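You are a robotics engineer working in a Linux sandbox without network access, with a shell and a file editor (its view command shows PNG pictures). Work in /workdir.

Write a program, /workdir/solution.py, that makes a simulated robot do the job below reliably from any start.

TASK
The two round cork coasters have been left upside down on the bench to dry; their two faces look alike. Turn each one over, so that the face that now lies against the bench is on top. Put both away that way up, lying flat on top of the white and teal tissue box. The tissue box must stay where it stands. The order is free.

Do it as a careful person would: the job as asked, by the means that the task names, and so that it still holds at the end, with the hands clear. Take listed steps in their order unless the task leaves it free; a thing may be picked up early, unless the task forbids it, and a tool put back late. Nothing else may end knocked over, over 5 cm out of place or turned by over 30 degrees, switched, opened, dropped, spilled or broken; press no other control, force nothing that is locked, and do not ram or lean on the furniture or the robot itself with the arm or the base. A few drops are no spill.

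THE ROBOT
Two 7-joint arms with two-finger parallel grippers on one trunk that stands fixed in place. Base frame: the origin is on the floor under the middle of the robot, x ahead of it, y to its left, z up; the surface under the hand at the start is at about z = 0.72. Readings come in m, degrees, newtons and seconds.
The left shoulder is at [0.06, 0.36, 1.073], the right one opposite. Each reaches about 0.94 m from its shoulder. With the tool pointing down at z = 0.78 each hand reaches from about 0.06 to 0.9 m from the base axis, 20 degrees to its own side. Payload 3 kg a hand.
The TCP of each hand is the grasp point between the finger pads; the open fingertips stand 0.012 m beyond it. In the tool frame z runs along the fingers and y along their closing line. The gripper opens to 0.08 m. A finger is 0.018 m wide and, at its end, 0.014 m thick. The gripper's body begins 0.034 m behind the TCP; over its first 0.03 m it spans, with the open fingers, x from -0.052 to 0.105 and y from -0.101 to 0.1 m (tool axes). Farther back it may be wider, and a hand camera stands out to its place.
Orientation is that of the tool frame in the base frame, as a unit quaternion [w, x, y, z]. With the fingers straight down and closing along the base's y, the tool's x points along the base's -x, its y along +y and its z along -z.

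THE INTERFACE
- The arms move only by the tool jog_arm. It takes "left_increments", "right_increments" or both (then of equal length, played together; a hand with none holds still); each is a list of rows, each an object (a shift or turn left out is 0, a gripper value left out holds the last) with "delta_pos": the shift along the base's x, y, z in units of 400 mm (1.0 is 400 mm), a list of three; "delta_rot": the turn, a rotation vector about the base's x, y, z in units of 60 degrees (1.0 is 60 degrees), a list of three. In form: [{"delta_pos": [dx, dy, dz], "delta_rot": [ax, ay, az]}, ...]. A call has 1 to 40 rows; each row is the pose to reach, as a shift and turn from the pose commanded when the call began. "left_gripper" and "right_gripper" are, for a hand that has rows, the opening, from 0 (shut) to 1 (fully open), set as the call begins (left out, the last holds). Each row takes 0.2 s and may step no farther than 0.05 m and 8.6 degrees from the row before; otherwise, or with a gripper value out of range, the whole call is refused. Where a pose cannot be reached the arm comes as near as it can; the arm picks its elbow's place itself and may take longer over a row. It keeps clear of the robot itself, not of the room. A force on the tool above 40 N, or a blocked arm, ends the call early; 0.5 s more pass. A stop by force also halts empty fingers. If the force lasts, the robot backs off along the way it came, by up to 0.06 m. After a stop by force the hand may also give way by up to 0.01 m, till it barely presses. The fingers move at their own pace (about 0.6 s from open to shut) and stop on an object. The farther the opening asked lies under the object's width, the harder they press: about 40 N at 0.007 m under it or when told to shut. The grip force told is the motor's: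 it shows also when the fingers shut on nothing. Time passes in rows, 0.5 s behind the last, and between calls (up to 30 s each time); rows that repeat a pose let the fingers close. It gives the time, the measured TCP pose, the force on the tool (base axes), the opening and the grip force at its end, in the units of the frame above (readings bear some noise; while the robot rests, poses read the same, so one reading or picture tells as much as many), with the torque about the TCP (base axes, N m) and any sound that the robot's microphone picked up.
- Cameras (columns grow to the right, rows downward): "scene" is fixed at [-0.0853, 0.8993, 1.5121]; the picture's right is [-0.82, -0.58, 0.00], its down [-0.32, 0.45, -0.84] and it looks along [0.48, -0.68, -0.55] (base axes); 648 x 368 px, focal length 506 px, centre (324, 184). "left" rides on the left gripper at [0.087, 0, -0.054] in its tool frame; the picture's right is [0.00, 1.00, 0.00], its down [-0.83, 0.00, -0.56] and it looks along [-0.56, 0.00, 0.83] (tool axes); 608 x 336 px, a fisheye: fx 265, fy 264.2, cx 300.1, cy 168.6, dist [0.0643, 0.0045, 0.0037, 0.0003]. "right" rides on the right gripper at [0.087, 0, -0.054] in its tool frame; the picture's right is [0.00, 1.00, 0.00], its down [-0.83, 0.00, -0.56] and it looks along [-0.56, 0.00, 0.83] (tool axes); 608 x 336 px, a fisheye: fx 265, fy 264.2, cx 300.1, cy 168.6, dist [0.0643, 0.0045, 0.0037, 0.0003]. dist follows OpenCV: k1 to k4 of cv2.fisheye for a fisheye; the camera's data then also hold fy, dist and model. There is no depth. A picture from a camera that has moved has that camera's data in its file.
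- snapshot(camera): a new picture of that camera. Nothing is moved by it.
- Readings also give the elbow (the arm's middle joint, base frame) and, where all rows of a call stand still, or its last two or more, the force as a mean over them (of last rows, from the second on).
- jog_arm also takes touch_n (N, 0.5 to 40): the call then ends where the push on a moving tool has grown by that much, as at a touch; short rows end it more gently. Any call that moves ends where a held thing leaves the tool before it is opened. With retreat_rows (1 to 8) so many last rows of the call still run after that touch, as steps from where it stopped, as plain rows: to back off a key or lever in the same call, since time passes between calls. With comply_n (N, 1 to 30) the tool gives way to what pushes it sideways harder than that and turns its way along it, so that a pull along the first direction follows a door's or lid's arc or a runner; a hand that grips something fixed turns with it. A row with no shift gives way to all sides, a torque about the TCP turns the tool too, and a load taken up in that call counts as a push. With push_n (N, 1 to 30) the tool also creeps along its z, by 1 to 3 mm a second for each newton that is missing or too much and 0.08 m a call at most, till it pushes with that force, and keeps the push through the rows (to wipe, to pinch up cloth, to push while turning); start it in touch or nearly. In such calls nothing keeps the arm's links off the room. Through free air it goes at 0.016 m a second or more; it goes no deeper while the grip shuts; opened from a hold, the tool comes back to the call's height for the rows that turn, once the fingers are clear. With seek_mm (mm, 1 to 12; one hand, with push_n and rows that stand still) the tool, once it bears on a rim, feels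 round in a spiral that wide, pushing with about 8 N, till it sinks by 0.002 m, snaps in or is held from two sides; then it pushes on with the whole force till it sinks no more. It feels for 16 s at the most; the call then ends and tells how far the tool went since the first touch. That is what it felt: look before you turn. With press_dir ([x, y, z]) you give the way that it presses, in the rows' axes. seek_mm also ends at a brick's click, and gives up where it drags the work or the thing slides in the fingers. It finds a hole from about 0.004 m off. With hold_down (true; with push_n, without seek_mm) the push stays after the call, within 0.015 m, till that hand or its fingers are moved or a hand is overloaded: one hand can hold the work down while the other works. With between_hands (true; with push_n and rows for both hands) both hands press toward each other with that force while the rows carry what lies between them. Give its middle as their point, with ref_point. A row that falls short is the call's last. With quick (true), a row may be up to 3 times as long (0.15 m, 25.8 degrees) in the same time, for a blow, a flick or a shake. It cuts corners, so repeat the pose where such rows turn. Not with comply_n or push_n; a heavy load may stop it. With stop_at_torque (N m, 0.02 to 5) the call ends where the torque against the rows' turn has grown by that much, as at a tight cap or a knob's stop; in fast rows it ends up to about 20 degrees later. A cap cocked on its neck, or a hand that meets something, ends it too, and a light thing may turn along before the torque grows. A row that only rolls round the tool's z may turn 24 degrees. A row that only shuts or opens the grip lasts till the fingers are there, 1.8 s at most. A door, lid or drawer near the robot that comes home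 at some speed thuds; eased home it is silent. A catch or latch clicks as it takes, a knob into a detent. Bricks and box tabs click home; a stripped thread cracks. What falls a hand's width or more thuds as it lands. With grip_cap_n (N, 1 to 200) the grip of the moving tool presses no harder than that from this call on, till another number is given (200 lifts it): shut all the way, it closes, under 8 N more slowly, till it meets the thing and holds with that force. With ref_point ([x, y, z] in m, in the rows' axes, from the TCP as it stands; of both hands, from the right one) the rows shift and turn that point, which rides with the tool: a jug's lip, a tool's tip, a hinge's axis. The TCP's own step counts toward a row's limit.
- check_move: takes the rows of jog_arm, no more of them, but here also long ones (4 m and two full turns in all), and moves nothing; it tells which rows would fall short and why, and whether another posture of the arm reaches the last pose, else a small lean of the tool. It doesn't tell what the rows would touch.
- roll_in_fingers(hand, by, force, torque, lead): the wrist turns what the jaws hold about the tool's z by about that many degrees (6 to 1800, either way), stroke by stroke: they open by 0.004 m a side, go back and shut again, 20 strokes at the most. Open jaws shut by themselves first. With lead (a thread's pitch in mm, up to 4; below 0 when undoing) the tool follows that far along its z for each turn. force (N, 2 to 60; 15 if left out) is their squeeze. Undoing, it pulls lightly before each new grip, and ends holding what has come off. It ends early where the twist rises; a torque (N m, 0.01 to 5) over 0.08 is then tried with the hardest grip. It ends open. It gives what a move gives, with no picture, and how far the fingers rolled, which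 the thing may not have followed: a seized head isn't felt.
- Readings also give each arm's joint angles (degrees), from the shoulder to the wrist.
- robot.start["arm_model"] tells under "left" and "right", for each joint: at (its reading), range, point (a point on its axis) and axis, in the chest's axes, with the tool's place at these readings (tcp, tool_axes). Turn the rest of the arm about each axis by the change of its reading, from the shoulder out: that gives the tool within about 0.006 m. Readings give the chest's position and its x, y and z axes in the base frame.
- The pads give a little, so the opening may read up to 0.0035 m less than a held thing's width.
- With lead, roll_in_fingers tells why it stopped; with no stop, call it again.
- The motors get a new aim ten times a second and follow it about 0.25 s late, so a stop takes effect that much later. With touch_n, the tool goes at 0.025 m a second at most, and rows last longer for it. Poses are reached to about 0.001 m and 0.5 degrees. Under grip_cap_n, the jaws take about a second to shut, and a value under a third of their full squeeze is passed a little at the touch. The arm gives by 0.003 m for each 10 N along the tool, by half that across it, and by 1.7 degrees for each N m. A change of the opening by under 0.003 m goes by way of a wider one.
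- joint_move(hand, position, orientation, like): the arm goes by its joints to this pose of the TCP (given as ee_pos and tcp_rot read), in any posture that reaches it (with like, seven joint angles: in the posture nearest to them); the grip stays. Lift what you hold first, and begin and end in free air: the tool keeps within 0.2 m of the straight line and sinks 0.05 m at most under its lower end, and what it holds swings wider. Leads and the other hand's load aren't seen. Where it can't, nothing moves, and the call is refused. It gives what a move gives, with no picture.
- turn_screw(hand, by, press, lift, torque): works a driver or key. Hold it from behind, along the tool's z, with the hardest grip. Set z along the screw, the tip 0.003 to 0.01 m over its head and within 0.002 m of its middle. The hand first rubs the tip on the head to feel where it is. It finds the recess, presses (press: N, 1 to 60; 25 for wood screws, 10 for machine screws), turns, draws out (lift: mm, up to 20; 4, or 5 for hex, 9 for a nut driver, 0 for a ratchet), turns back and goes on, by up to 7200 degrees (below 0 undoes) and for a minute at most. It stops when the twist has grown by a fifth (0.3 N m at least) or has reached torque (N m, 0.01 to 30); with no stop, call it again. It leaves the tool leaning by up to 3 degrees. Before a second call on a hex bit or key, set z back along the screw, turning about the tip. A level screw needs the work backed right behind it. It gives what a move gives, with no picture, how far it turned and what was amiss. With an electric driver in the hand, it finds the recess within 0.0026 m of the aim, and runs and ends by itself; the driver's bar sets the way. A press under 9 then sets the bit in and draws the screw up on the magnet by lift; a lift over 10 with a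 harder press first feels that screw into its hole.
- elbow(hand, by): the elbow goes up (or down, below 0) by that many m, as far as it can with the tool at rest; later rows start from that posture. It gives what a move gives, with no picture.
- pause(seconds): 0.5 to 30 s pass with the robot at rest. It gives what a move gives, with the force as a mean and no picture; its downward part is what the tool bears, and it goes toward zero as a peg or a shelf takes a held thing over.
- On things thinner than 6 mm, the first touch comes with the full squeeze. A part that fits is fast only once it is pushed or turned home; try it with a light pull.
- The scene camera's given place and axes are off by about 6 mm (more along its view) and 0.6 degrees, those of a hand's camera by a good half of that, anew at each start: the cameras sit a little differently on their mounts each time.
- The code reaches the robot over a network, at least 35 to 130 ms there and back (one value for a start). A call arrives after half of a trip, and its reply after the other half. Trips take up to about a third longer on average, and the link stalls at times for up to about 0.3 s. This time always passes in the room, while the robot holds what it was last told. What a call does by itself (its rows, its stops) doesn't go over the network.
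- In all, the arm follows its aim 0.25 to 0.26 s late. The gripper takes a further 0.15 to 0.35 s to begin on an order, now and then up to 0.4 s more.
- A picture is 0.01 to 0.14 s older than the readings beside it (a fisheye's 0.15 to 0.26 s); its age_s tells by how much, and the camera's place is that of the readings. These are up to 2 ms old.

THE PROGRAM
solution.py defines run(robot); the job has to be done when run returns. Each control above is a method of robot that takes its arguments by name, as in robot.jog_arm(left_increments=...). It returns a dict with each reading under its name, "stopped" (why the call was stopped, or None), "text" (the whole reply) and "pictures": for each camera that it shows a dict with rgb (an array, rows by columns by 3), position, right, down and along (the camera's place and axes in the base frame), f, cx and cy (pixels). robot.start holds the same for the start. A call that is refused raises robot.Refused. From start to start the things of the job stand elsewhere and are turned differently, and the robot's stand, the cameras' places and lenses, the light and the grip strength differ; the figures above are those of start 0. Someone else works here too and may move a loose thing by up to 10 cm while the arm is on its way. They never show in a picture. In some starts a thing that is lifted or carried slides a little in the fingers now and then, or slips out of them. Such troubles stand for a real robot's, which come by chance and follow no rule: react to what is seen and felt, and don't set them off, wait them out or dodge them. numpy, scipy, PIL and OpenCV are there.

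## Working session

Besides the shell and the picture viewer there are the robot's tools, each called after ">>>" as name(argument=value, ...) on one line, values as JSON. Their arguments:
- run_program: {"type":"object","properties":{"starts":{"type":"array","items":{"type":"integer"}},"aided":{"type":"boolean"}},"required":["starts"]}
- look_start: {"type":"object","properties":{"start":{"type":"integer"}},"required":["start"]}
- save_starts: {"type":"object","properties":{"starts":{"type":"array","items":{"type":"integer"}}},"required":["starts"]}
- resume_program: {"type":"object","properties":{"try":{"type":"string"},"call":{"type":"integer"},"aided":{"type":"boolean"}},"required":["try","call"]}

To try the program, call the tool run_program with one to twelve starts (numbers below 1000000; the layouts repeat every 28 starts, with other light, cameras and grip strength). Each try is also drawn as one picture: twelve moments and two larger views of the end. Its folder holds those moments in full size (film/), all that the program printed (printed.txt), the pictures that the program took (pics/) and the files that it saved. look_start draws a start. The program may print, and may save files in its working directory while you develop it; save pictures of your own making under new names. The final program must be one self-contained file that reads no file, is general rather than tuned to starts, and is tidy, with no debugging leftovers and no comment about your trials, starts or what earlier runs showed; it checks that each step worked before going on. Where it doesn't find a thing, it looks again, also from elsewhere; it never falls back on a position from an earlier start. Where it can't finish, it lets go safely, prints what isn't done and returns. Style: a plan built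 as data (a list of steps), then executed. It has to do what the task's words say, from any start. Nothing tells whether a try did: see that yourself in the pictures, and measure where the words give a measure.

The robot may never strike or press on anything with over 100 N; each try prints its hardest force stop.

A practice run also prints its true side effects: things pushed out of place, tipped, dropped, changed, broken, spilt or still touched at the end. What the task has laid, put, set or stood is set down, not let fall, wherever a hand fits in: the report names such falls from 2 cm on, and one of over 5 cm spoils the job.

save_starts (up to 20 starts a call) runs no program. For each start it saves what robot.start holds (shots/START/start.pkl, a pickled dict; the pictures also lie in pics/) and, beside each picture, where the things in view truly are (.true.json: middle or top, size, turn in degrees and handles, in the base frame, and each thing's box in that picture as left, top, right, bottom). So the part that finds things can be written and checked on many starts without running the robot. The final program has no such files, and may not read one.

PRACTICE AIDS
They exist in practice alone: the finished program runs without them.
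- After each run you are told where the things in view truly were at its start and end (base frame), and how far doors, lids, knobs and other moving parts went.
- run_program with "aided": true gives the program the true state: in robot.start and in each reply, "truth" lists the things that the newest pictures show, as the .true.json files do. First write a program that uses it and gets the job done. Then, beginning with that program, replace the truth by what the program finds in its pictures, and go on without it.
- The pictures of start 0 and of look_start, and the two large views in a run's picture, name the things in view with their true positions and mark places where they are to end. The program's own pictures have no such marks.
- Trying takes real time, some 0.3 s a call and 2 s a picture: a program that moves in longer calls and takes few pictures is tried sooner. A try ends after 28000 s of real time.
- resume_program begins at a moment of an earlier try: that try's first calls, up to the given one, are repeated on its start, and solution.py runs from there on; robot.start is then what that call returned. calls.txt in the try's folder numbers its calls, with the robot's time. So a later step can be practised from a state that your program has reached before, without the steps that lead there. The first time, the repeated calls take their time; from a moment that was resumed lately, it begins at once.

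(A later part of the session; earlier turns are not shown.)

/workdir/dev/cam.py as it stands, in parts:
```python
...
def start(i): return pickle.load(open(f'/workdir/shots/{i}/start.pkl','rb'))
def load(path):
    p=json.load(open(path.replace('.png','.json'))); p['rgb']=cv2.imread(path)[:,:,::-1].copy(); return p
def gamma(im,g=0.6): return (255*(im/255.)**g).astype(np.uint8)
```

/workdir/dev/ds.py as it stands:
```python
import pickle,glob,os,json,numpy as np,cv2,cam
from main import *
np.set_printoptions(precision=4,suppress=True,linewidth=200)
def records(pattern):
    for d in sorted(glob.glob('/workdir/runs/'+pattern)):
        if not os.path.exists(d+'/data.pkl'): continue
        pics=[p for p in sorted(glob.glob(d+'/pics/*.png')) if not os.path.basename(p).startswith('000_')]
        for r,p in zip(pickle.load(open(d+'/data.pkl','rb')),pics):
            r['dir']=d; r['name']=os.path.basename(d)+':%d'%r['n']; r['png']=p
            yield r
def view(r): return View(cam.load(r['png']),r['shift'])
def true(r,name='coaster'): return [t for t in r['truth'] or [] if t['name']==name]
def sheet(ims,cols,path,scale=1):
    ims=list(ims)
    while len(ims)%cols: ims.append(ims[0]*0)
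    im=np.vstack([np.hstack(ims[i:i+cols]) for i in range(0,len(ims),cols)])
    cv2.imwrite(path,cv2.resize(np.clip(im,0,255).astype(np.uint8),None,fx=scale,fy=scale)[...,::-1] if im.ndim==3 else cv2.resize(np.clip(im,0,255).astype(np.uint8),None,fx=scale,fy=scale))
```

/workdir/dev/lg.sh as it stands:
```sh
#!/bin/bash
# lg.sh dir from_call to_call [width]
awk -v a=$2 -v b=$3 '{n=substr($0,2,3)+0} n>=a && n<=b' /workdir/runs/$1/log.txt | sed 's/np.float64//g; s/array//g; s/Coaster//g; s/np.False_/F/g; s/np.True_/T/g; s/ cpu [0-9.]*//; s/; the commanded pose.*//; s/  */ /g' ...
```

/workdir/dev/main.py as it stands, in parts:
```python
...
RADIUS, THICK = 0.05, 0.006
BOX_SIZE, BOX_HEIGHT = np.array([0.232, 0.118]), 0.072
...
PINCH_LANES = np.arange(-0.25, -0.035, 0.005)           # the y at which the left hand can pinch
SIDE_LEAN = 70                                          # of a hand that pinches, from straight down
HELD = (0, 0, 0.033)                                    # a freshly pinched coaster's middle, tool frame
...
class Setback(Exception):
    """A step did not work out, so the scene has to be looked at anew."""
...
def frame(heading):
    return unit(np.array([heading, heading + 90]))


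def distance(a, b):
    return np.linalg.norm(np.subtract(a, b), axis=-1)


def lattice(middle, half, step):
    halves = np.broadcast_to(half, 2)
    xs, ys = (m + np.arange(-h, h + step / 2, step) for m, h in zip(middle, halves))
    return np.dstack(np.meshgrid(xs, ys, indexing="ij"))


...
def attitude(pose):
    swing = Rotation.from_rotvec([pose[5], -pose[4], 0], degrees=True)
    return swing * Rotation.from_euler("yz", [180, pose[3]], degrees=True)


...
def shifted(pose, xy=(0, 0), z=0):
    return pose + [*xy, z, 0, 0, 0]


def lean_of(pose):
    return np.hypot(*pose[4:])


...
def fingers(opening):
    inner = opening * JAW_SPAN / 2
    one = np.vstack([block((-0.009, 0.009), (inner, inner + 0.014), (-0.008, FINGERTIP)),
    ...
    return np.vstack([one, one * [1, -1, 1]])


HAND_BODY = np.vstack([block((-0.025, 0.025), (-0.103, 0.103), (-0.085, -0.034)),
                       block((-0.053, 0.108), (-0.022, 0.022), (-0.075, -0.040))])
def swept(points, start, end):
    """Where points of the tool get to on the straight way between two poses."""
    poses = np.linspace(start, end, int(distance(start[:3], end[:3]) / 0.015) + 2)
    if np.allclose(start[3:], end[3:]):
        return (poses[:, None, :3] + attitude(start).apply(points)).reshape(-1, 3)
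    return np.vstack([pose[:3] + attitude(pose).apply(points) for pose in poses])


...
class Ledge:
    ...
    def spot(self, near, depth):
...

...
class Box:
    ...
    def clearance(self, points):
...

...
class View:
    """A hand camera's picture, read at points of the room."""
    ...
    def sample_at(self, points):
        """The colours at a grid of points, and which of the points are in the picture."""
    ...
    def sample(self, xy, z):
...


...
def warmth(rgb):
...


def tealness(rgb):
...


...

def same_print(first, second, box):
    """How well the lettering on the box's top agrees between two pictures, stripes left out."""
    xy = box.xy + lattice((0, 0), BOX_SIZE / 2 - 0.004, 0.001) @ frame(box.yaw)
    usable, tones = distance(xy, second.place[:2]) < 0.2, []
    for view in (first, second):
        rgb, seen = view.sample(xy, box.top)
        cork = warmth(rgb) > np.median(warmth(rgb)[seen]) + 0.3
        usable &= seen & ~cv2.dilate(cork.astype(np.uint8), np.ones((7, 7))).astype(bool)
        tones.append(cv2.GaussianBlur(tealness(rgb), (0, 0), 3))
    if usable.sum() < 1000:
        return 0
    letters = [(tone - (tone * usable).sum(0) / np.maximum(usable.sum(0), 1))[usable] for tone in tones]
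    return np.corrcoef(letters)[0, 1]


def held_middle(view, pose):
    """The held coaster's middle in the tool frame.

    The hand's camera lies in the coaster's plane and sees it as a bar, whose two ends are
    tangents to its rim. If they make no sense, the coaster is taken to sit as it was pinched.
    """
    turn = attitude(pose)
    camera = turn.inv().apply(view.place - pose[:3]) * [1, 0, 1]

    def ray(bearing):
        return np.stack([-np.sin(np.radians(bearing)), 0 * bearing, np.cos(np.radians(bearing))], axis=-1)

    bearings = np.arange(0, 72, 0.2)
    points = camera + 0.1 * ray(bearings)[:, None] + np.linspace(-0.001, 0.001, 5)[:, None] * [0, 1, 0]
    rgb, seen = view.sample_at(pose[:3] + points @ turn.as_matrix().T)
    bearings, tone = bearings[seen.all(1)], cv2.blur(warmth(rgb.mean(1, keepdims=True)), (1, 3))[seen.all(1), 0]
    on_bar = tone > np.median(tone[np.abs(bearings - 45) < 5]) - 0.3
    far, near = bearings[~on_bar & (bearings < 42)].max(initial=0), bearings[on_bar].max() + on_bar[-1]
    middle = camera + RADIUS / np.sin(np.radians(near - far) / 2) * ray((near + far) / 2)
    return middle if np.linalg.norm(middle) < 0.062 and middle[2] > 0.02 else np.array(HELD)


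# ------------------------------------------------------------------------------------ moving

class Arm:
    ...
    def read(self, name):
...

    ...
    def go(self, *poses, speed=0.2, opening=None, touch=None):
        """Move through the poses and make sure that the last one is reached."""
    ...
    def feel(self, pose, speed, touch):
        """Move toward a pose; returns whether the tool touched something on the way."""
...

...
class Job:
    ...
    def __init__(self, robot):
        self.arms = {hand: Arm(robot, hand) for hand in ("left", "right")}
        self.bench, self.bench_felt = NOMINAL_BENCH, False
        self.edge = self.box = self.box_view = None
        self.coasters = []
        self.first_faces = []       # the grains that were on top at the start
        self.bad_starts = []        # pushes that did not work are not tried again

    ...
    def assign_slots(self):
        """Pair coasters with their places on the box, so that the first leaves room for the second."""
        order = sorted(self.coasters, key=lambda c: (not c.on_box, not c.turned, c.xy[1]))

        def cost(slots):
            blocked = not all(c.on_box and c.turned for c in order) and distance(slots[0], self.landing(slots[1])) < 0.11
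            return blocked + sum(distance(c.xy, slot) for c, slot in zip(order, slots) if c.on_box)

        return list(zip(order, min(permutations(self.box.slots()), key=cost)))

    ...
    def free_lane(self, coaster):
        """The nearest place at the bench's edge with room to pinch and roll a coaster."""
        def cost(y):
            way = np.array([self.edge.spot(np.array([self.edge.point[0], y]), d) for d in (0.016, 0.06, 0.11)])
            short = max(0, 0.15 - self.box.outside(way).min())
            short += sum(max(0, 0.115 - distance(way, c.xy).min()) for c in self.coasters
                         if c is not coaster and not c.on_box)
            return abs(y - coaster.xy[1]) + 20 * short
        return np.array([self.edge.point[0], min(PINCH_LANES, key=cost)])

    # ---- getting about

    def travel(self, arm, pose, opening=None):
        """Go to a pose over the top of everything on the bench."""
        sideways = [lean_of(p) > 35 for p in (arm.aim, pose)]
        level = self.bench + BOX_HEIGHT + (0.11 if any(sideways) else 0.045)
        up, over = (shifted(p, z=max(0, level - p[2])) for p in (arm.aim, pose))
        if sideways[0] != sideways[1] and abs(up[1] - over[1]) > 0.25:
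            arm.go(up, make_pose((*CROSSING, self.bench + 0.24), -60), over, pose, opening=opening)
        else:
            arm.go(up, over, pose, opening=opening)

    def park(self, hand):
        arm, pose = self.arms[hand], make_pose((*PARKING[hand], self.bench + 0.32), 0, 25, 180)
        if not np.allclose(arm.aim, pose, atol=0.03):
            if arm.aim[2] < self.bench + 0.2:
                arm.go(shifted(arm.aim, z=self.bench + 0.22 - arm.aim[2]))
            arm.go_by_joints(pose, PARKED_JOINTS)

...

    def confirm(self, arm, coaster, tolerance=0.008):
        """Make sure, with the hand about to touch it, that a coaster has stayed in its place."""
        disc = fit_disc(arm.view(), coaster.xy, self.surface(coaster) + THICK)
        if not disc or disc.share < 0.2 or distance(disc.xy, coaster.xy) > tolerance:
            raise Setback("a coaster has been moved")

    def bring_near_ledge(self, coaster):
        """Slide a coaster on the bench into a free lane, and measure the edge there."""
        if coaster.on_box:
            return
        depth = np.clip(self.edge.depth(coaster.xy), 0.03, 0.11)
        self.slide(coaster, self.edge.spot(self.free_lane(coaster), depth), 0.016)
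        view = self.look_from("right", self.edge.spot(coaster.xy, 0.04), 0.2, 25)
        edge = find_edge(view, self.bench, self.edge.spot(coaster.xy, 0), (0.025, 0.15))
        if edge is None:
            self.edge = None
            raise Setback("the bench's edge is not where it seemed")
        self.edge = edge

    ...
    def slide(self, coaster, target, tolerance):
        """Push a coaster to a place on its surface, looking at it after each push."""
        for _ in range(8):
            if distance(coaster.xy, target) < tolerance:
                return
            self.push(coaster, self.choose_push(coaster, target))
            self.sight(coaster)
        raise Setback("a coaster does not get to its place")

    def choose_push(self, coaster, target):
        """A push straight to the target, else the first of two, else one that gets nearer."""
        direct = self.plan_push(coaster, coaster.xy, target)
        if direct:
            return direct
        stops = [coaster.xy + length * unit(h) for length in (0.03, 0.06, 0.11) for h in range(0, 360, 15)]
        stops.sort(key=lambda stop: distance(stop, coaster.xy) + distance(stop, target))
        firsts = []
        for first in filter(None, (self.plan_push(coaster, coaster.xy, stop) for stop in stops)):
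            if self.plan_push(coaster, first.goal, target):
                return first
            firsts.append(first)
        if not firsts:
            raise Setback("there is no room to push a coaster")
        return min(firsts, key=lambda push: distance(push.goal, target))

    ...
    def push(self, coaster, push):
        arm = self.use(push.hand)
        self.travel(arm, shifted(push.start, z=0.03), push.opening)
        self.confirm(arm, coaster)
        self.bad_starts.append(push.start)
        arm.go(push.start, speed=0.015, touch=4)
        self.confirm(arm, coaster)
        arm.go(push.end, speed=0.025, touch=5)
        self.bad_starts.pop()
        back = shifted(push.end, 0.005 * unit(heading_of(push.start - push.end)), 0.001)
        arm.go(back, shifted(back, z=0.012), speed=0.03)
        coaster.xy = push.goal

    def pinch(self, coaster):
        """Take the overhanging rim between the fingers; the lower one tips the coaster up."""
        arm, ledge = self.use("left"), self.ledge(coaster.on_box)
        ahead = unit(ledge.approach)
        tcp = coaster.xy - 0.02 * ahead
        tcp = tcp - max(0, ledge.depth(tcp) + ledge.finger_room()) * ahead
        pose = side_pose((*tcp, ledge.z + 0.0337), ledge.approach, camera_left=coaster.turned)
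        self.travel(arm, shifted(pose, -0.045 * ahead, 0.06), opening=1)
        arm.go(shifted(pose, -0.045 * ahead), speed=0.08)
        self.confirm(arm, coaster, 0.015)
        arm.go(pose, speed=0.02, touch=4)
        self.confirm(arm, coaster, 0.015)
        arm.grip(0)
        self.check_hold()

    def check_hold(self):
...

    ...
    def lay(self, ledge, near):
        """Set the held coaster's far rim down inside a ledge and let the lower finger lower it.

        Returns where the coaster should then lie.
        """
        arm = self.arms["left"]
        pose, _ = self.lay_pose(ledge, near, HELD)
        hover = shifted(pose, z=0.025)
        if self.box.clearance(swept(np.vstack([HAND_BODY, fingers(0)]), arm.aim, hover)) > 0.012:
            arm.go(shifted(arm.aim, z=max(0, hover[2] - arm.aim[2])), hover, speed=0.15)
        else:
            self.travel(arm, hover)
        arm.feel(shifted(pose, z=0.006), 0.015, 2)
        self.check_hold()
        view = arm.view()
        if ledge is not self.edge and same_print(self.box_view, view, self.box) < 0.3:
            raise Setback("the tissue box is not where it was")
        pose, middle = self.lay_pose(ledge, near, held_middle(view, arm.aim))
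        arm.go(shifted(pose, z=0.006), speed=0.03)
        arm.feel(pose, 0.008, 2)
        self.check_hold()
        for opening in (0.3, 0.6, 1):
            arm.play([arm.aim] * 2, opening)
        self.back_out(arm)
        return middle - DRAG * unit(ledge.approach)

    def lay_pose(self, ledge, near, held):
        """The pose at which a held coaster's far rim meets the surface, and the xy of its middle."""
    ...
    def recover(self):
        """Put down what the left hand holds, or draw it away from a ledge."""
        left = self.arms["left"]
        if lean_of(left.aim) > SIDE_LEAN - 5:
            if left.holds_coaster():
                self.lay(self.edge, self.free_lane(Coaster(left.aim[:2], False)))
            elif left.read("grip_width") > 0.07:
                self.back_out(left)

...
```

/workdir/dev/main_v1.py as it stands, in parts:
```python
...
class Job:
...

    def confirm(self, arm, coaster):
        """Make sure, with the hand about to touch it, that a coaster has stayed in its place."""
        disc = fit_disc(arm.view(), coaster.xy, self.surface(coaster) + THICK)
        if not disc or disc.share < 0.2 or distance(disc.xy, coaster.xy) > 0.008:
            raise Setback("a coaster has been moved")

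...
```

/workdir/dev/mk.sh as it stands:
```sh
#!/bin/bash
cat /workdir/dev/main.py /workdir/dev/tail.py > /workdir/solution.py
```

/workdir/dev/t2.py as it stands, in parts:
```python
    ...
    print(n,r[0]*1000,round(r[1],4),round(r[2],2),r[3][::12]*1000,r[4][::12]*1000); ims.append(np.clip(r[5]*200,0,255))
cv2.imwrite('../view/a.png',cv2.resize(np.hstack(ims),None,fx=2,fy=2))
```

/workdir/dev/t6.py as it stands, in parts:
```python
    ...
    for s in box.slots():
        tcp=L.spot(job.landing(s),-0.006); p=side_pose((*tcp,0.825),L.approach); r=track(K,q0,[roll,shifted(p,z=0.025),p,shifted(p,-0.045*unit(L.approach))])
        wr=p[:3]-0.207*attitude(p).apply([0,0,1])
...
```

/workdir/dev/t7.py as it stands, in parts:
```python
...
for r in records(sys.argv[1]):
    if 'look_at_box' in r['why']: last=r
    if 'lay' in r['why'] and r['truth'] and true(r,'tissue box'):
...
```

```bash
cd /workdir/dev; python - <<'E'
s=open('main.py').read()
def rep(a,b,n=1):
    global s
    assert s.count(a)==n,(a,s.count(a))
    s=s.replace(a,b)
a=s.index('def same_print'); b=s.index('# ------------------------------------------------------------------------------------ moving')
s=s[:a]+'''def same_print(first, second, box):
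    """How well the lettering on the box's top agrees between two pictures, stripes left out."""
    xy = box.xy + lattice((0, 0), BOX_SIZE / 2 - 0.004, 0.001) @ frame(box.yaw)

    def agreement(second_z):
        usable, tones = distance(xy, second.place[:2]) < 0.2, []
        for view, z in ((first, box.top), (second, second_z)):
            rgb, seen = view.sample(xy, z)
            cork = warmth(rgb) > np.median(warmth(rgb)[seen]) + 0.3
            usable &= seen & ~cv2.dilate(cork.astype(np.uint8), np.ones((7, 7))).astype(bool)
            tones.append(cv2.GaussianBlur(tealness(rgb), (0, 0), 3))
        letters = [(tone - (tone * usable).sum(0) / np.maximum(usable.sum(0), 1))[usable] for tone in tones]
        return np.corrcoef(letters)[0, 1] if usable.sum() > 1000 else 0

    return max(agreement(box.top + off) for off in np.linspace(-0.004, 0.004, 9))


def held_middle(view, pose):
    """The held coaster's middle in the tool frame, allowing for a sideways slide in the fingers.

    The hand's camera lies in the coaster's plane and sees it as a bar. The ray to the bar's
    far end is a tangent to the rim.
    """
    turn = attitude(pose)
    camera = turn.inv().apply(view.place - pose[:3]) * [1, 0, 1]
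    bearings = np.radians(np.arange(0, 68, 0.2))
    rays = np.stack([-np.sin(bearings), 0 * bearings, np.cos(bearings)], axis=1)
    points = camera + 0.1 * rays[:, None] + np.linspace(-0.001, 0.001, 5)[:, None] * [0, 1, 0]
    rgb, _ = view.sample_at(pose[:3] + points @ turn.as_matrix().T)
    tone = cv2.blur(warmth(rgb.mean(1, keepdims=True)), (1, 3))[:, 0]
    off_bar = tone < np.percentile(tone[bearings > np.radians(40)], 70) - 0.3
    end = bearings[off_bar & (bearings < np.radians(46))].max(initial=0)
    x = camera[0] - (RADIUS + (HELD[2] - camera[2]) * np.sin(end)) / np.cos(end)
    return np.add(HELD, (np.clip(x, -RADIUS, 0.02), 0, 0))


'''+s[b:]
rep('''    def confirm(self, arm, coaster, tolerance=0.008):''','''    def confirm(self, arm, coaster):''')
rep('''distance(disc.xy, coaster.xy) > tolerance:
            raise Setback("a coaster has been moved")''','''distance(disc.xy, coaster.xy) > 0.015:
            raise Setback("a coaster has been moved")''')
rep('self.confirm(arm, coaster, 0.015)','self.confirm(arm, coaster)',2)
rep('''        hover = shifted(pose, z=0.025)
        if self.box.clearance(swept(np.vstack([HAND_BODY, fingers(0)]), arm.aim, hover)) > 0.012:
            arm.go(shifted(arm.aim, z=max(0, hover[2] - arm.aim[2])), hover, speed=0.15)
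        else:
            self.travel(arm, hover)
        arm.feel(shifted(pose, z=0.006), 0.015, 2)
        self.check_hold()
        view = arm.view()
        if ledge is not self.edge and same_print(self.box_view, view, self.box) < 0.3:
            raise Setback("the tissue box is not where it was")
        pose, middle = self.lay_pose(ledge, near, held_middle(view, arm.aim))
        arm.go(shifted(pose, z=0.006), speed=0.03)
''','''        self.travel(arm, shifted(pose, z=0.045))
        if ledge is not self.edge:
            self.confirm_box(arm.view())
        arm.feel(shifted(pose, z=0.008), 0.02, 3)
        self.check_hold()
        pose, middle = self.lay_pose(ledge, near, held_middle(arm.view(), arm.aim))
        arm.go(shifted(pose, z=0.008), speed=0.03)
''')
rep('''    def bring_near_ledge(self, coaster):
        """Slide a coaster on the bench into a free lane, and measure the edge there."""
        if coaster.on_box:
            return
        depth = np.clip(self.edge.depth(coaster.xy), 0.03, 0.11)
        self.slide(coaster, self.edge.spot(self.free_lane(coaster), depth), 0.016)
''','''    def confirm_box(self, view):
        """Call for a new survey if the box looks moved; after that, the survey has the last word."""
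        if not self.box_doubted and same_print(self.box_view, view, self.box) < 0.3:
            self.box_doubted = True
            raise Setback("the tissue box is not where it was")

    def bring_near_ledge(self, coaster):
        """Slide a coaster on the bench into a free lane, and measure the edge there."""
        if coaster.on_box:
            return
        self.slide(coaster, self.waiting_place(coaster), 0.016)
''')
rep('''        return np.array([self.edge.point[0], min(PINCH_LANES, key=cost)])
''','''        return np.array([self.edge.point[0], min(PINCH_LANES, key=cost)])

    def waiting_place(self, coaster):
        return self.edge.spot(self.free_lane(coaster), np.clip(self.edge.depth(coaster.xy), 0.03, 0.11))

    def hemmed_in(self, coaster):
        return not coaster.on_box and self.choose_push(coaster, self.waiting_place(coaster)) is None
''')
rep('''key=lambda c: (not c.on_box, not c.turned, c.xy[1]))''','''key=lambda c: (not c.on_box, self.hemmed_in(c), not c.turned, c.xy[1]))''')
rep('''            self.push(coaster, self.choose_push(coaster, target))
''','''            push = self.choose_push(coaster, target)
            if push is None:
                raise Setback("there is no room to push a coaster")
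            self.push(coaster, push)
''')
rep('''        if not firsts:
            raise Setback("there is no room to push a coaster")
        return min(firsts, key=lambda push: distance(push.goal, target))''','''        return min(firsts, key=lambda push: distance(push.goal, target), default=None)''')
rep('''        self.coasters = []
        self.first_faces''','''        self.box_doubted = False
        self.coasters = []
        self.first_faces''')
rep('''            if arm.aim[2] < self.bench + 0.2:
                arm.go(shifted(arm.aim, z=self.bench + 0.22 - arm.aim[2]))
''','''            level = self.safe_level(arm.aim) + 0.08
            if arm.aim[2] < level - 0.01:
                arm.go(shifted(arm.aim, z=level - arm.aim[2]))
''')
rep('''    def travel(self, arm, pose, opening=None):
        """Go to a pose over the top of everything on the bench."""
        sideways = [lean_of(p) > 35 for p in (arm.aim, pose)]
        level = self.bench + BOX_HEIGHT + (0.11 if any(sideways) else 0.045)
        up, over = (shifted(p, z=max(0, level - p[2])) for p in (arm.aim, pose))
        if sideways[0] != sideways[1] and abs(up[1] - over[1]) > 0.25:
''','''    def safe_level(self, *poses):
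        """The height at which the hand, held as in these poses, passes over the box."""
        return self.bench + BOX_HEIGHT + (0.11 if any(map(is_sideways, poses)) else 0.045)

    def travel(self, arm, pose, opening=None):
        """Go to a pose over the top of everything on the bench."""
        level = self.safe_level(arm.aim, pose)
        up, over = (shifted(p, z=max(0, level - p[2])) for p in (arm.aim, pose))
        if is_sideways(up) != is_sideways(over) and abs(up[1] - over[1]) > 0.25:
''')
rep('''def lean_of(pose):
    return np.hypot(*pose[4:])
''','''def is_sideways(pose):
    return np.hypot(*pose[4:]) > 35
''')
rep('''        if lean_of(left.aim) > SIDE_LEAN - 5:
''','''        if is_sideways(left.aim):
''')
rep('''    """Where points of the tool get to on the straight way between two poses."""
    poses = np.linspace(start, end, int(distance(start[:3], end[:3]) / 0.015) + 2)
    if np.allclose(start[3:], end[3:]):
        return (poses[:, None, :3] + attitude(start).apply(points)).reshape(-1, 3)
    return np.vstack([pose[:3] + attitude(pose).apply(points) for pose in poses])
''','''    """Where points of the tool get to as it shifts from one pose to another."""
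    way = np.linspace(start[:3], end[:3], int(distance(start[:3], end[:3]) / 0.015) + 2)
    return (way[:, None] + attitude(start).apply(points)).reshape(-1, 3)
''')
open('main.py','w').write(s)
E
grep -n lean_of main.py; sed -i 's/r=track(K,q0,\[roll,shifted(p,z=0.025),p,/r=track(K,q0,[roll,shifted(roll,z=0.072),shifted(p,z=0.077),p,/' t6.py; python t6.py | awk '{printf "%s | ", $0; if (NR%3==0) print ""}'
```

```text
0 0.46 97 0 ['45/0.63', '45/0.63'] | 1 0.52 104 0 ['45/0.65', '45/0.65'] | 2 0.55 36 0 ['20/0.34', '20/0.34'] | 
3 0.52 97 0 ['43/0.66', '43/0.66'] | 4 0.46 57 0 ['36/0.45', '14/0.32'] | 5 0.41 117 0 ['44/0.59', '44/0.59'] | 
6 0.52 111 0 ['44/0.65', '44/0.65'] | 7 0.48 62 0 ['41/0.48', '41/0.48'] | 8 0.53 53 0 ['45/0.50', '45/0.50'] | 
9 0.51 55 0 ['32/0.43', '32/0.43'] | 10 0.55 54 0 ['28/0.40', '45/0.53'] | 11 0.49 83 0 ['45/0.64', '45/0.64'] | 
12 0.48 110 0 ['30/0.70', '30/0.70'] | 13 0.54 14 12 ['17/0.31', '32/0.41'] | 14 0.52 24 0 ['18/0.33', '18/0.33'] | 
15 0.53 77 0 ['45/0.56', '45/0.56'] | 16 0.5 95 0 ['41/0.51', '45/0.63'] | 17 0.49 102 0 ['45/0.59', '38/0.68'] | 
18 0.55 24 0 ['24/0.37', '24/0.37'] | 19 0.49 129 -9 ['31/0.70', '31/0.70'] | 20 0.57 34 0 ['23/0.35', '41/0.46'] | 
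21 0.58 14 0 ['25/0.37', '25/0.37'] | 22 0.5 84 0 ['45/0.54', '45/0.65'] | 23 0.38 74 0 ['27/0.40', '27/0.40'] | 
24 0.47 74 0 ['44/0.51', '44/0.51'] | 25 0.46 111 0 ['41/0.64', '29/0.70'] | 26 0.49 33 0 ['16/0.32', '16/0.32'] | 
27 0.52 91 0 ['45/0.60', '45/0.60'] | 28 0.52 97 0 ['34/0.70', '45/0.61'] | 29 0.37 164 0 ['31/0.68', '31/0.68'] | 
30 0.51 98 0 ['45/0.62', '45/0.62'] | 31 0.59 90 0 ['43/0.68', '44/0.56'] | 32 0.57 41 0 ['34/0.44', '45/0.57'] | 
33 0.41 97 0 ['43/0.52', '43/0.52'] | 34 0.44 95 0 ['45/0.61', '43/0.51'] | 35 0.4 116 0 ['45/0.61', '45/0.61'] | 
36 0.51 89 0 ['45/0.55', '44/0.66'] | 37 0.6 27 0 ['18/0.34', '35/0.43'] | 38 0.53 24 3 ['17/0.32', '17/0.32'] | 
39 0.54 56 0 ['39/0.47', '39/0.47'] | 40 0.48 78 0 ['27/0.40', '42/0.53'] | 41 0.45 58 0 ['28/0.40', '28/0.40'] | 
42 0.51 70 0 ['45/0.55', '45/0.55'] | 43 0.57 22 0 ['22/0.34', '40/0.45'] | 44 0.39 142 0 ['40/0.65', '40/0.65'] | 
45 0.43 101 0 ['43/0.56', '35/0.46'] | 46 0.45 81 0 ['45/0.58', '45/0.58'] | 47 0.55 9 12 ['18/0.33', '18/0.33'] | 
48 0.46 106 0 ['37/0.68', '44/0.60'] | 49 0.5 31 6 ['15/0.32', '35/0.44'] | 50 0.42 66 0 ['19/0.35', '19/0.35'] | 
51 0.39 77 0 ['20/0.36', '40/0.48'] | 52 0.47 90 0 ['42/0.52', '42/0.52'] | 53 0.47 89 0 ['39/0.48', '45/0.59'] | 
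54 0.59 46 0 ['31/0.42', '45/0.54'] | 55 0.48 51 0 ['17/0.33', '39/0.46'] | 56 0.47 128 0 ['30/0.70', '30/0.70'] | 
57 0.58 41 0 ['35/0.44', '45/0.57'] | 
```

```bash
cd /workdir/dev; ./mk.sh; cat >> ../solution.py <<'E'
_sp = same_print
def same_print(*a): _sp(*a); return 0
E
```

```text
(no output)
```

>>> run_program(starts=[8,12,13,4], aided=true)

```text
start 8: the program ran to its end; ended at 469 s after 193 calls; force stops 0; side effects: none; picture: runs/015_start8/film.png
truly, at the start (base frame, m): coaster middle [0.687, 0.041, 0.723], turned -90.0 degrees; tissue box middle [0.573, 0.232, 0.756], turned -127.0 degrees; coaster middle [0.682, -0.08, 0.723], turned -90.0 degrees; room key middle [0.865, -0.2, 0.721], turned -90.0 degrees; right bench drawer middle [0.694, -0.349, 0.593], slid to 0.0 (shut 0.0, open 0.36); left bench drawer middle [0.694, 0.248, 0.593], slid to 0.0 (shut 0.0, open 0.36)
truly, at the end (base frame, m): coaster middle [0.54, 0.186, 0.795], turned 143.0 degrees; tissue box middle [0.573, 0.232, 0.756], turned -127.0 degrees; coaster middle [0.606, 0.276, 0.795], turned 143.0 degrees
truly, parts that move: right bench drawer slides from 0 (shut) to 360 (open) mm: 0 at the start, 0 to 0 on the way, 0 at the end; left bench drawer slides from 0 (shut) to 360 (open) mm: 0 at the start, 0 to 0 on the way, 0 at the end; organiser box lid turns from 0 (shut) to 200 (open) degrees: 188.4 at the start, 188.4 to 188.4 on the way, 188.4 at the end
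Setback: the tissue box is not where it was.
Setback: the right arm was stopped (stopped in row 10 (right hand): the force on the tool changed by as much as was asked; the commanded pose now lies on the row's line, as far along as the tool got).
Both coasters lie turned over on the tissue box.
time 468.9 calls 193

start 12: the program ran to its end; ended at 654 s after 266 calls; force stops 0; side effects: none; picture: runs/015_start12/film.png
truly, at the start (base frame, m): coaster middle [0.637, -0.009, 0.723], turned -90.0 degrees; tissue box middle [0.531, 0.266, 0.756], turned -70.0 degrees; coaster middle [0.632, -0.13, 0.723], turned -90.0 degrees; room key middle [0.815, -0.25, 0.721], turned -90.0 degrees; left bench drawer middle [0.644, 0.198, 0.593], slid to 0.0 (shut 0.0, open 0.36)
truly, at the end (base frame, m): coaster middle [0.551, 0.215, 0.795], turned -143.0 degrees; tissue box middle [0.531, 0.266, 0.756], turned -70.0 degrees; coaster middle [0.514, 0.32, 0.795], turned 145.0 degrees; room key middle [0.815, -0.25, 0.721], turned -90.0 degrees; left white pillow middle [0.926, 0.561, 0.792]
truly, parts that move: left bench drawer slides from 0 (shut) to 360 (open) mm: 0 at the start, 0 to 0 on the way, 0 at the end; right bench drawer slides from 0 (shut) to 360 (open) mm: 0 at the start, 0 to 0 on the way, 0 at the end; organiser box lid turns from 0 (shut) to 200 (open) degrees: 188.4 at the start, 188.4 to 188.4 on the way, 188.4 at the end
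Setback: the left arm was stopped (stopped in row 1 (left hand): the held thing left the tool; the commanded pose is now the measured one).
Setback: the tissue box is not where it was.
Setback: the left arm was stopped (stopped in row 17 (left hand): the held thing left the tool; the commanded pose is now the measured one).
Both coasters lie turned over on the tissue box.
time 654.2 calls 266

start 13: the program ran to its end; ended at 566 s after 236 calls; force stops 0; side effects: none; picture: runs/015_start13/film.png
truly, at the start (base frame, m): coaster middle [0.687, 0.041, 0.723], turned -90.0 degrees; tissue box middle [0.588, 0.247, 0.756], turned 104.0 degrees; coaster middle [0.682, -0.08, 0.723], turned -90.0 degrees; room key middle [0.865, -0.2, 0.721], turned -90.0 degrees
truly, at the end (base frame, m): coaster middle [0.599, 0.194, 0.795], turned 119.0 degrees; tissue box middle [0.588, 0.247, 0.756], turned 104.0 degrees; coaster middle [0.574, 0.303, 0.795], turned 62.0 degrees
truly, parts that move: right bench drawer slides from 0 (shut) to 360 (open) mm: 0 at the start, 0 to 0 on the way, 0 at the end; left bench drawer slides from 0 (shut) to 360 (open) mm: 0 at the start, 0 to 0 on the way, 0 at the end; organiser box lid turns from 0 (shut) to 200 (open) degrees: 188.4 at the start, 188.4 to 188.4 on the way, 188.4 at the end
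Setback: the left arm was stopped (stopped in row 1 (left hand): the held thing left the tool; the commanded pose is now the measured one).
Setback: the tissue box is not where it was.
Both coasters lie turned over on the tissue box.
time 566.1 calls 236

start 4: the program ran to its end; ended at 172 s after 75 calls; force stops 0; side effects: coaster is still touched; picture: runs/015_start4/film.png
truly, at the start (base frame, m): coaster middle [0.587, -0.009, 0.723], turned -90.0 degrees; tissue box middle [0.515, 0.356, 0.756], turned -33.0 degrees; coaster middle [0.582, -0.13, 0.723], turned -90.0 degrees; room key middle [0.765, -0.25, 0.721], turned -90.0 degrees; left bench drawer middle [0.594, 0.198, 0.593], slid to 0.0 (shut 0.0, open 0.36); right bench drawer middle [0.594, -0.399, 0.593], slid to 0.0 (shut 0.0, open 0.36); coiled ivory cable small plug middle [0.843, -0.034, 0.732], turned -177.0 degrees; left white pillow middle [0.875, 0.561, 0.792]; coiled ivory cable middle [0.867, -0.018, 0.727]
truly, at the end (base frame, m): coaster middle [0.587, -0.009, 0.723], turned -90.0 degrees; tissue box middle [0.515, 0.356, 0.756], turned -33.0 degrees; coaster middle [0.399, -0.247, 0.725], turned 89.0 degrees; right bench drawer middle [0.594, -0.399, 0.593], slid to 0.0 (shut 0.0, open 0.36); room key middle [0.765, -0.25, 0.721], turned -90.0 degrees
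truly, parts that move: left bench drawer slides from 0 (shut) to 360 (open) mm: 0 at the start, 0 to 0 on the way, 0 at the end; right bench drawer slides from 0 (shut) to 360 (open) mm: 0 at the start, 0 to 0 on the way, 0 at the end
Setback: the tissue box is not where it was.
Setback: the left arm was stopped (out of reach).
Setback: the left arm was stopped (out of reach).
Setback: the left arm was stopped (out of reach).
Setback: the left arm was stopped (out of reach).
The hands could not be parked: the left arm was stopped (out of reach).
Not done: the coasters are not both seen lying turned over on the box.
time 172.4 calls 75
```

```bash
cd /workdir/dev; ./lg.sh 015_start4 58 80 260; echo; for s in 12 13; do grep -B7 -A1 'held thing left.*\]$' ../runs/015_start$s/log.txt | grep -v 'STEP find_box' | sed 's/np.float64//g; s/array//g; s/Coaster//g; s/; the commanded pose is now the measured one//; s/  */ /g' | cut -c1-260 | grep -v 'confirm'; echo; done; grep -h 'same_print\|held_middle' ../runs/015*/log.txt | sed 's/array//g' | cut -c1-120
```

```text
[ 58 136.9] jog left 22 [0.4556, -0.128, 0.8296] w 0.0055 F [-0.2, -0.8, 0.1] q [46, 38, 18, 118, -112, 68, -120] 
[ 58 136.9] truth [([0.587, -0.009, 0.723], 180), ([0.487, -0.128, 0.818], 160)]
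[ 58 136.9] STEP turn_over [(xy=([ 0.3957, -0.1277]), on_box=False, turned=False)]
[ 59 141.9] jog left 22 [0.4565, -0.1279, 0.8288] w 0.0055 F [0.9, 0.3, 0.7] q [32, 42, 33, 118, -117, 76, 34] 
[ 60 143.9] jog left 7 [0.4549, -0.1282, 0.8296] w 0.0055 F [-0.2, 0.5, -0.6] q [31, 42, 34, 118, -118, 77, 56] 
[ 60 143.9] truth [([0.587, -0.009, 0.723], 180), ([0.486, -0.129, 0.818], 20)]
[ 60 143.9] STEP lay_on_box [(xy=([ 0.3957, -0.1277]), on_box=False, turned=True), ([0.4693, 0.386 ])]
[ 61 151.1] jog left 33 [0.4289, 0.3365, 0.8702] w 0.0055 F [-0.6, -0.2, -0.6] q [3, 9, 26, 158, -89, 74, 75] 
[ 62 151.1] same_print 0.29
[ 62 151.1] SETBACK Setback('the tissue box is not where it was') [([0.587, -0.009, 0.723], 180), ([0.446, 0.363, 0.859], 20)]
[ 63 158.6] jog left 34 [0.3741, -0.2455, 0.7964] w 0.0055 F [-0.3, 0.3, -1.1] q [47, 57, 35, 98, -112, 85, 52] 
[ 64 161.6] jog left 12 [0.3741, -0.2442, 0.7607] w 0.0055 F [0.3, 0.4, 0.1] q [49, 61, 33, 96, -114, 85, 53] 
[ 65 161.6] held_middle (([0.0016, 0. , 0.033 ]), 'true', ([ 0.0002, -0.0004, 0.0328]))
[ 66 163.3] jog left 3 [0.3746, -0.2463, 0.7594] w 0.0055 F [-0.1, 0.5, -0.2] q [57, 58, 22, 94, -106, 78, 55] 
[ 67 164.5] jog left 7 [0.3746, -0.2463, 0.7594] w 0.0055 F [0.6, 1.0, -0.3] q [57, 58, 22, 94, -106, 78, 55] !!["left hand out of reach, approached as far as the arm can: row 3 (row 3: the arm would meet the robot's body; short by 0.004 m and 0.0 degrees)"]
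[ 68 165.8] jog left 2 [0.3746, -0.2463, 0.7593] w 0.0237 F [-0.6, -0.2, -0.1] q [57, 58, 22, 94, -106, 78, 55] 
[ 69 167.2] jog left 2 [0.3746, -0.2463, 0.7593] w 0.0473 F [0.1, -0.6, 0.7] q [57, 58, 22, 94, -106, 78, 55] 
[ 70 168.6] jog left 2 [0.3746, -0.2463, 0.7593] w 0.0795 F [0.1, 0.0, -0.5] q [57, 58, 22, 94, -106, 78, 55] 
[ 71 169.3] jog left 9 [0.3746, -0.2463, 0.7593] w 0.0795 F [0.0, 1.0, -0.8] q [57, 58, 22, 94, -106, 78, 55] !!["left hand out of reach, approached as far as the arm can: row 1 (row 1: the arm would meet the robot's body; short by 0.006 m and 0.0 degrees)"]
[ 72 170.1] jog left 9 [0.3746, -0.2463, 0.7593] w 0.0795 F [-0.8, 0.3, -0.7] q [57, 58, 22, 94, -106, 78, 55] !!["left hand out of reach, approached as far as the arm can: row 1 (row 1: the arm would meet the robot's body; short by 0.006 m and 0.0 degrees)"]
[ 73 170.9] jog left 9 [0.3746, -0.2463, 0.7593] w 0.0795 F [0.6, 1.1, -0.5] q [57, 58, 22, 94, -106, 78, 55] !!["left hand out of reach, approached as far as the arm can: row 1 (row 1: the arm would meet the robot's body; short by 0.006 m and 0.0 degrees)"]
[ 74 171.7] jog left 9 [0.3746, -0.2463, 0.7593] w 0.0795 F [-0.1, -0.3, 0.2] q [57, 58, 22, 94, -106, 78, 55] !!["left hand out of reach, approached as far as the arm can: row 1 (row 1: the arm would meet the robot's body; short by 0.007 m and 0.0 degrees)"]
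[ 75 172.4] jog left 9 [0.3746, -0.2463, 0.7593] w 0.0795 F [0.3, -0.2, 0.1] q [57, 58, 22, 94, -106, 78, 55] !!["left hand out of reach, approached as far as the arm can: row 1 (row 1: the arm would meet the robot's body; short by 0.006 m and 0.0 degrees)"]

[ 57 133.7] jog left 5 [0.4263, -0.1291, 0.7541] w 0.0059 F [-0.6, 0.0, 0.7] q [50, 48, 18, 114, -113, 74, -114] 
[ 57 133.7] truth [([0.637, -0.009, 0.723], 180), ([0.458, -0.128, 0.743], 160)]
[ 57 133.7] STEP lift [(xy=([ 0.4477, -0.129 ]), on_box=False, turned=False)]
[ 58 138.7] jog left 22 [0.5064, -0.1283, 0.8282] w 0.0059 F [1.0, 0.2, 0.3] q [43, 41, 16, 112, -114, 65, -122] 
[ 58 138.7] truth [([0.637, -0.009, 0.723], 180), ([0.538, -0.127, 0.817], 160)]
[ 58 138.7] STEP turn_over [(xy=([ 0.4477, -0.129 ]), on_box=False, turned=False)]
[ 59 143.8] jog left 22 [0.5061, -0.1288, 0.8279] w 0.0 F [0.0, -0.6, 0.9] q [30, 45, 31, 113, -120, 73, 32] 
[ 60 144.5] jog left 7 [0.5064, -0.1287, 0.8279] w 0.0 F [-0.3, 0.4, -0.1] q [30, 44, 31, 113, -120, 73, 32] !!['stopped in row 1 (left hand): the held thing left the tool']
[ 60 144.5] SETBACK Setback('the left arm was stopped (stopped in row 1 (left hand): the held thing left the tool)') [([0.637, -0.009, 0.723], 180), ([0.5, -0.154, 0.723], 0)]
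--
[195 480.9] jog left 22 [0.5066, -0.0425, 0.8288] w 0.0054 F [0.7, -0.5, -0.2] q [34, 34, 19, 126, -122, 66, -116] 
[195 480.9] truth [([0.538, -0.041, 0.817], 160), ([0.514, 0.32, 0.795], 0)]
[195 480.9] STEP turn_over [(xy=([ 0.4472, -0.0423]), on_box=False, turned=np.False_)]
[196 485.9] jog left 22 [0.5064, -0.0417, 0.8292] w 0.0054 F [-0.2, -0.3, -0.6] q [17, 38, 36, 127, -127, 74, 37] 
[197 487.8] jog left 7 [0.5064, -0.0418, 0.8288] w 0.0054 F [0.0, -0.3, 0.4] q [14, 40, 40, 127, -129, 76, 58] 
[197 487.8] truth [([0.538, -0.043, 0.818], 20), ([0.514, 0.32, 0.795], 0)]
[197 487.8] STEP lay_on_box [(xy=([ 0.4472, -0.0423]), on_box=False, turned=True), ([0.5512, 0.2136])]
[198 491.8] jog left 40 [0.5246, 0.0118, 0.9016] w 0.0004 F [0.8, -0.9, 0.2] q [-1, 27, 49, 126, -90, 61, 50] !!['heard: thud', 'stopped in row 17 (left hand): the held thing left the tool']
[198 491.8] SETBACK Setback('the left arm was stopped (stopped in row 17 (left hand): the held thing left the tool)') [([0.506, -0.013, 0.723], 0), ([0.514, 0.32, 0.795], 0)]

[ 57 132.2] jog left 5 [0.4747, -0.0834, 0.7539] w 0.0057 F [-0.3, -0.4, -0.3] q [44, 46, 16, 117, -120, 70, -112] 
[ 57 132.2] truth [([0.687, 0.041, 0.723], 180), ([0.507, -0.083, 0.742], 160)]
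[ 57 132.2] STEP lift [(xy=([ 0.4969, -0.0832]), on_box=False, turned=False)]
[ 58 137.1] jog left 22 [0.5557, -0.083, 0.8286] w 0.0057 F [-0.3, 0.4, -0.1] q [37, 39, 15, 114, -121, 61, -121] 
[ 58 137.1] truth [([0.687, 0.041, 0.723], 180), ([0.589, -0.083, 0.817], 160)]
[ 58 137.1] STEP turn_over [(xy=([ 0.4969, -0.0832]), on_box=False, turned=False)]
[ 59 142.1] jog left 22 [0.5555, -0.0831, 0.8288] w 0.0 F [-0.3, 0.5, -0.8] q [20, 44, 33, 115, -127, 70, 32] 
[ 60 142.9] jog left 7 [0.5555, -0.0831, 0.8289] w 0.0 F [-0.4, 0.3, -0.4] q [20, 44, 33, 115, -127, 69, 31] !!['stopped in row 1 (left hand): the held thing left the tool']
[ 60 142.9] SETBACK Setback('the left arm was stopped (stopped in row 1 (left hand): the held thing left the tool)') [([0.687, 0.041, 0.723], 180), ([0.578, -0.143, 0.723], 0)]

[ 94  229.4]    same_print 0.93 cpu 0.1
[ 98  243.2]    held_middle (([-0.0017,  0.    ,  0.033 ]), 'true', ([ 0.0002, -0.0003,  0.0328])) cpu 0.0
[148  361.4]    held_middle (([-0.0016,  0.    ,  0.033 ]), 'true', ([0.0008, 0.0005, 0.0319])) cpu 0.0
[243  605.5]    held_middle (([-0.0004,  0.    ,  0.033 ]), 'true', ([0.0011, 0.0002, 0.0342])) cpu 0.0
[ 93  223.6]    same_print 0.77 cpu 0.1
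[ 96  232.7]    held_middle (([-0.0002,  0.    ,  0.033 ]), 'true', ([0.0002, 0.0008, 0.0331])) cpu 0.0
[137  323.9]    held_middle (([0.0011, 0.    , 0.033 ]), 'true', ([0.0002, 0.    , 0.034 ])) cpu 0.0
[213  513.5]    held_middle (([-0.0003,  0.    ,  0.033 ]), 'true', ([-0.0007, -0.    ,  0.0338])) cpu 0.0
[ 62  151.1]    same_print 0.29 cpu 0.1
[ 65  161.6]    held_middle (([0.0016, 0.    , 0.033 ]), 'true', ([ 0.0002, -0.0004,  0.0328])) cpu 0.0
[ 62  150.3]    same_print 0.77 cpu 0.1
[ 65  160.5]    held_middle (([0.0009, 0.    , 0.033 ]), 'true', ([ 0.0002, -0.0009,  0.0347])) cpu 0.0
[ 98  238.2]    held_middle (([0.0021, 0.    , 0.033 ]), 'true', ([-0.0002, -0.0008,  0.0379])) cpu 0.0
[170  417.1]    held_middle (([0.0025, 0.    , 0.033 ]), 'true', ([0.0016, 0.0012, 0.0345])) cpu 0.0
```

```bash
cd /workdir/dev; grep -B14 -A1 'SETBACK.*right arm' ../runs/015_start8/log.txt | sed 's/np.float64//g; s/array//g; s/Coaster//g; s/  */ /g' | cut -c1-220
```

```text
[114 279.5] find_discs ['[0.6041 0.2745] sc 1.000 sh 0.87 err [-1.9 -1.5]'] cpu 0.1
[114 279.5] truth [([0.687, 0.041, 0.723], 180), ([0.606, 0.276, 0.795], 0)]
[114 279.5] STEP sight [(xy=([0.6864, 0.0421]), on_box=False, turned=np.False_)]
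[115 280.9] jog left JM [0.5797, 0.4605, 1.0407] [-9, 14, -1, 103, -4, 88, -8] 
[116 286.0] jog right 19 [0.6602, 0.005, 0.8387] w 0.0801 F [0.0, -1.1, 0.5] q [21, 57, 12, 64, 0, 78, 30] 
[117 286.0] find_discs ['[0.6868 0.041 ] sc 0.999 sh 1.00 err [-0.2 -0. ]'] cpu 0.2
[117 286.0] truth [([0.687, 0.041, 0.723], 180), ([0.606, 0.276, 0.795], 0)]
[117 286.0] STEP bring_near_ledge [(xy=([0.6868, 0.041 ]), on_box=False, turned=np.False_)]
[117 286.0] PUSH right 0.6 [0.6868 0.041 ] -> [ 0.5895 -0.051 ] [43.3693 14.5389 13.734 ]
[118 291.4] jog right 23 [0.7303, 0.0819, 0.7655] w 0.048 F [-0.2, 0.2, -0.1] q [23, 64, 14, 71, -15, 27, -4] 
[119 291.4] confirm [0.6857 0.0423] sc 1.014 sh 0.63 err [-1.3 1.3] vs [0.6868 0.041 ]
[120 294.5] jog right 12 [0.7296, 0.0823, 0.7354] w 0.048 F [-0.5, -0.1, 1.0] q [23, 68, 13, 68, -15, 25, -4] 
[121 294.5] confirm [0.6864 0.0435] sc 1.040 sh 0.62 err [-0.6 2.5] vs [0.6868 0.041 ]
[122 297.0] jog right 31 [0.7015, 0.0548, 0.7363] w 0.048 F [0.3, -0.2, -0.1] q [21, 61, 13, 82, -16, 18, -3] !!["stopped in row 10 (right hand): the force on the tool changed by as much as was asked; the commanded pose 
[122 297.0] SETBACK Setback("the right arm was stopped (stopped in row 10 (right hand): the force on the tool changed by as much as was asked; the commanded pose now lies on the row's line, as far along as the tool got)"
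[122 297.0] STEP find_box []
```

```bash
cd /workdir/dev; cat > t9.py <<'E'
from ds import *; import sys
last=None; ims=[]
for r in records(sys.argv[1]):
    if 'look_at_box' in r['why']: last=r
    if 'lay' in r['why'] and 'lay_on_box' in r['why'] and r['meas'][2]>0.85:
        v=view(r); b=true(r,'tissue box')[0]; box=Box(np.array(b['centre'][:2]),b['yaw'],0.792)
        v0=View(cam.load(last['png']),r['shift'])
        xy=box.xy+lattice((0,0),(0.14,0.08),0.001)@frame(box.yaw)
        a=[w.sample(xy,0.792)[0] for w in (v0,v)]
        im=np.zeros((336,608+322,3)); im[:,:608]=v.rgb; im[:281,608:]=np.hstack(a)
        im=cam.gamma(im,0.7).copy(); cv2.putText(im,r['name'][4:]+' %.2f'%same_print(v0,v,box),(2,12),0,0.45,(255,0,0)); ims.append(im)
sheet(ims[:8],2,'../view/a.png',0.9)
E
python t9.py '015*'
```

```text
(no output)
```

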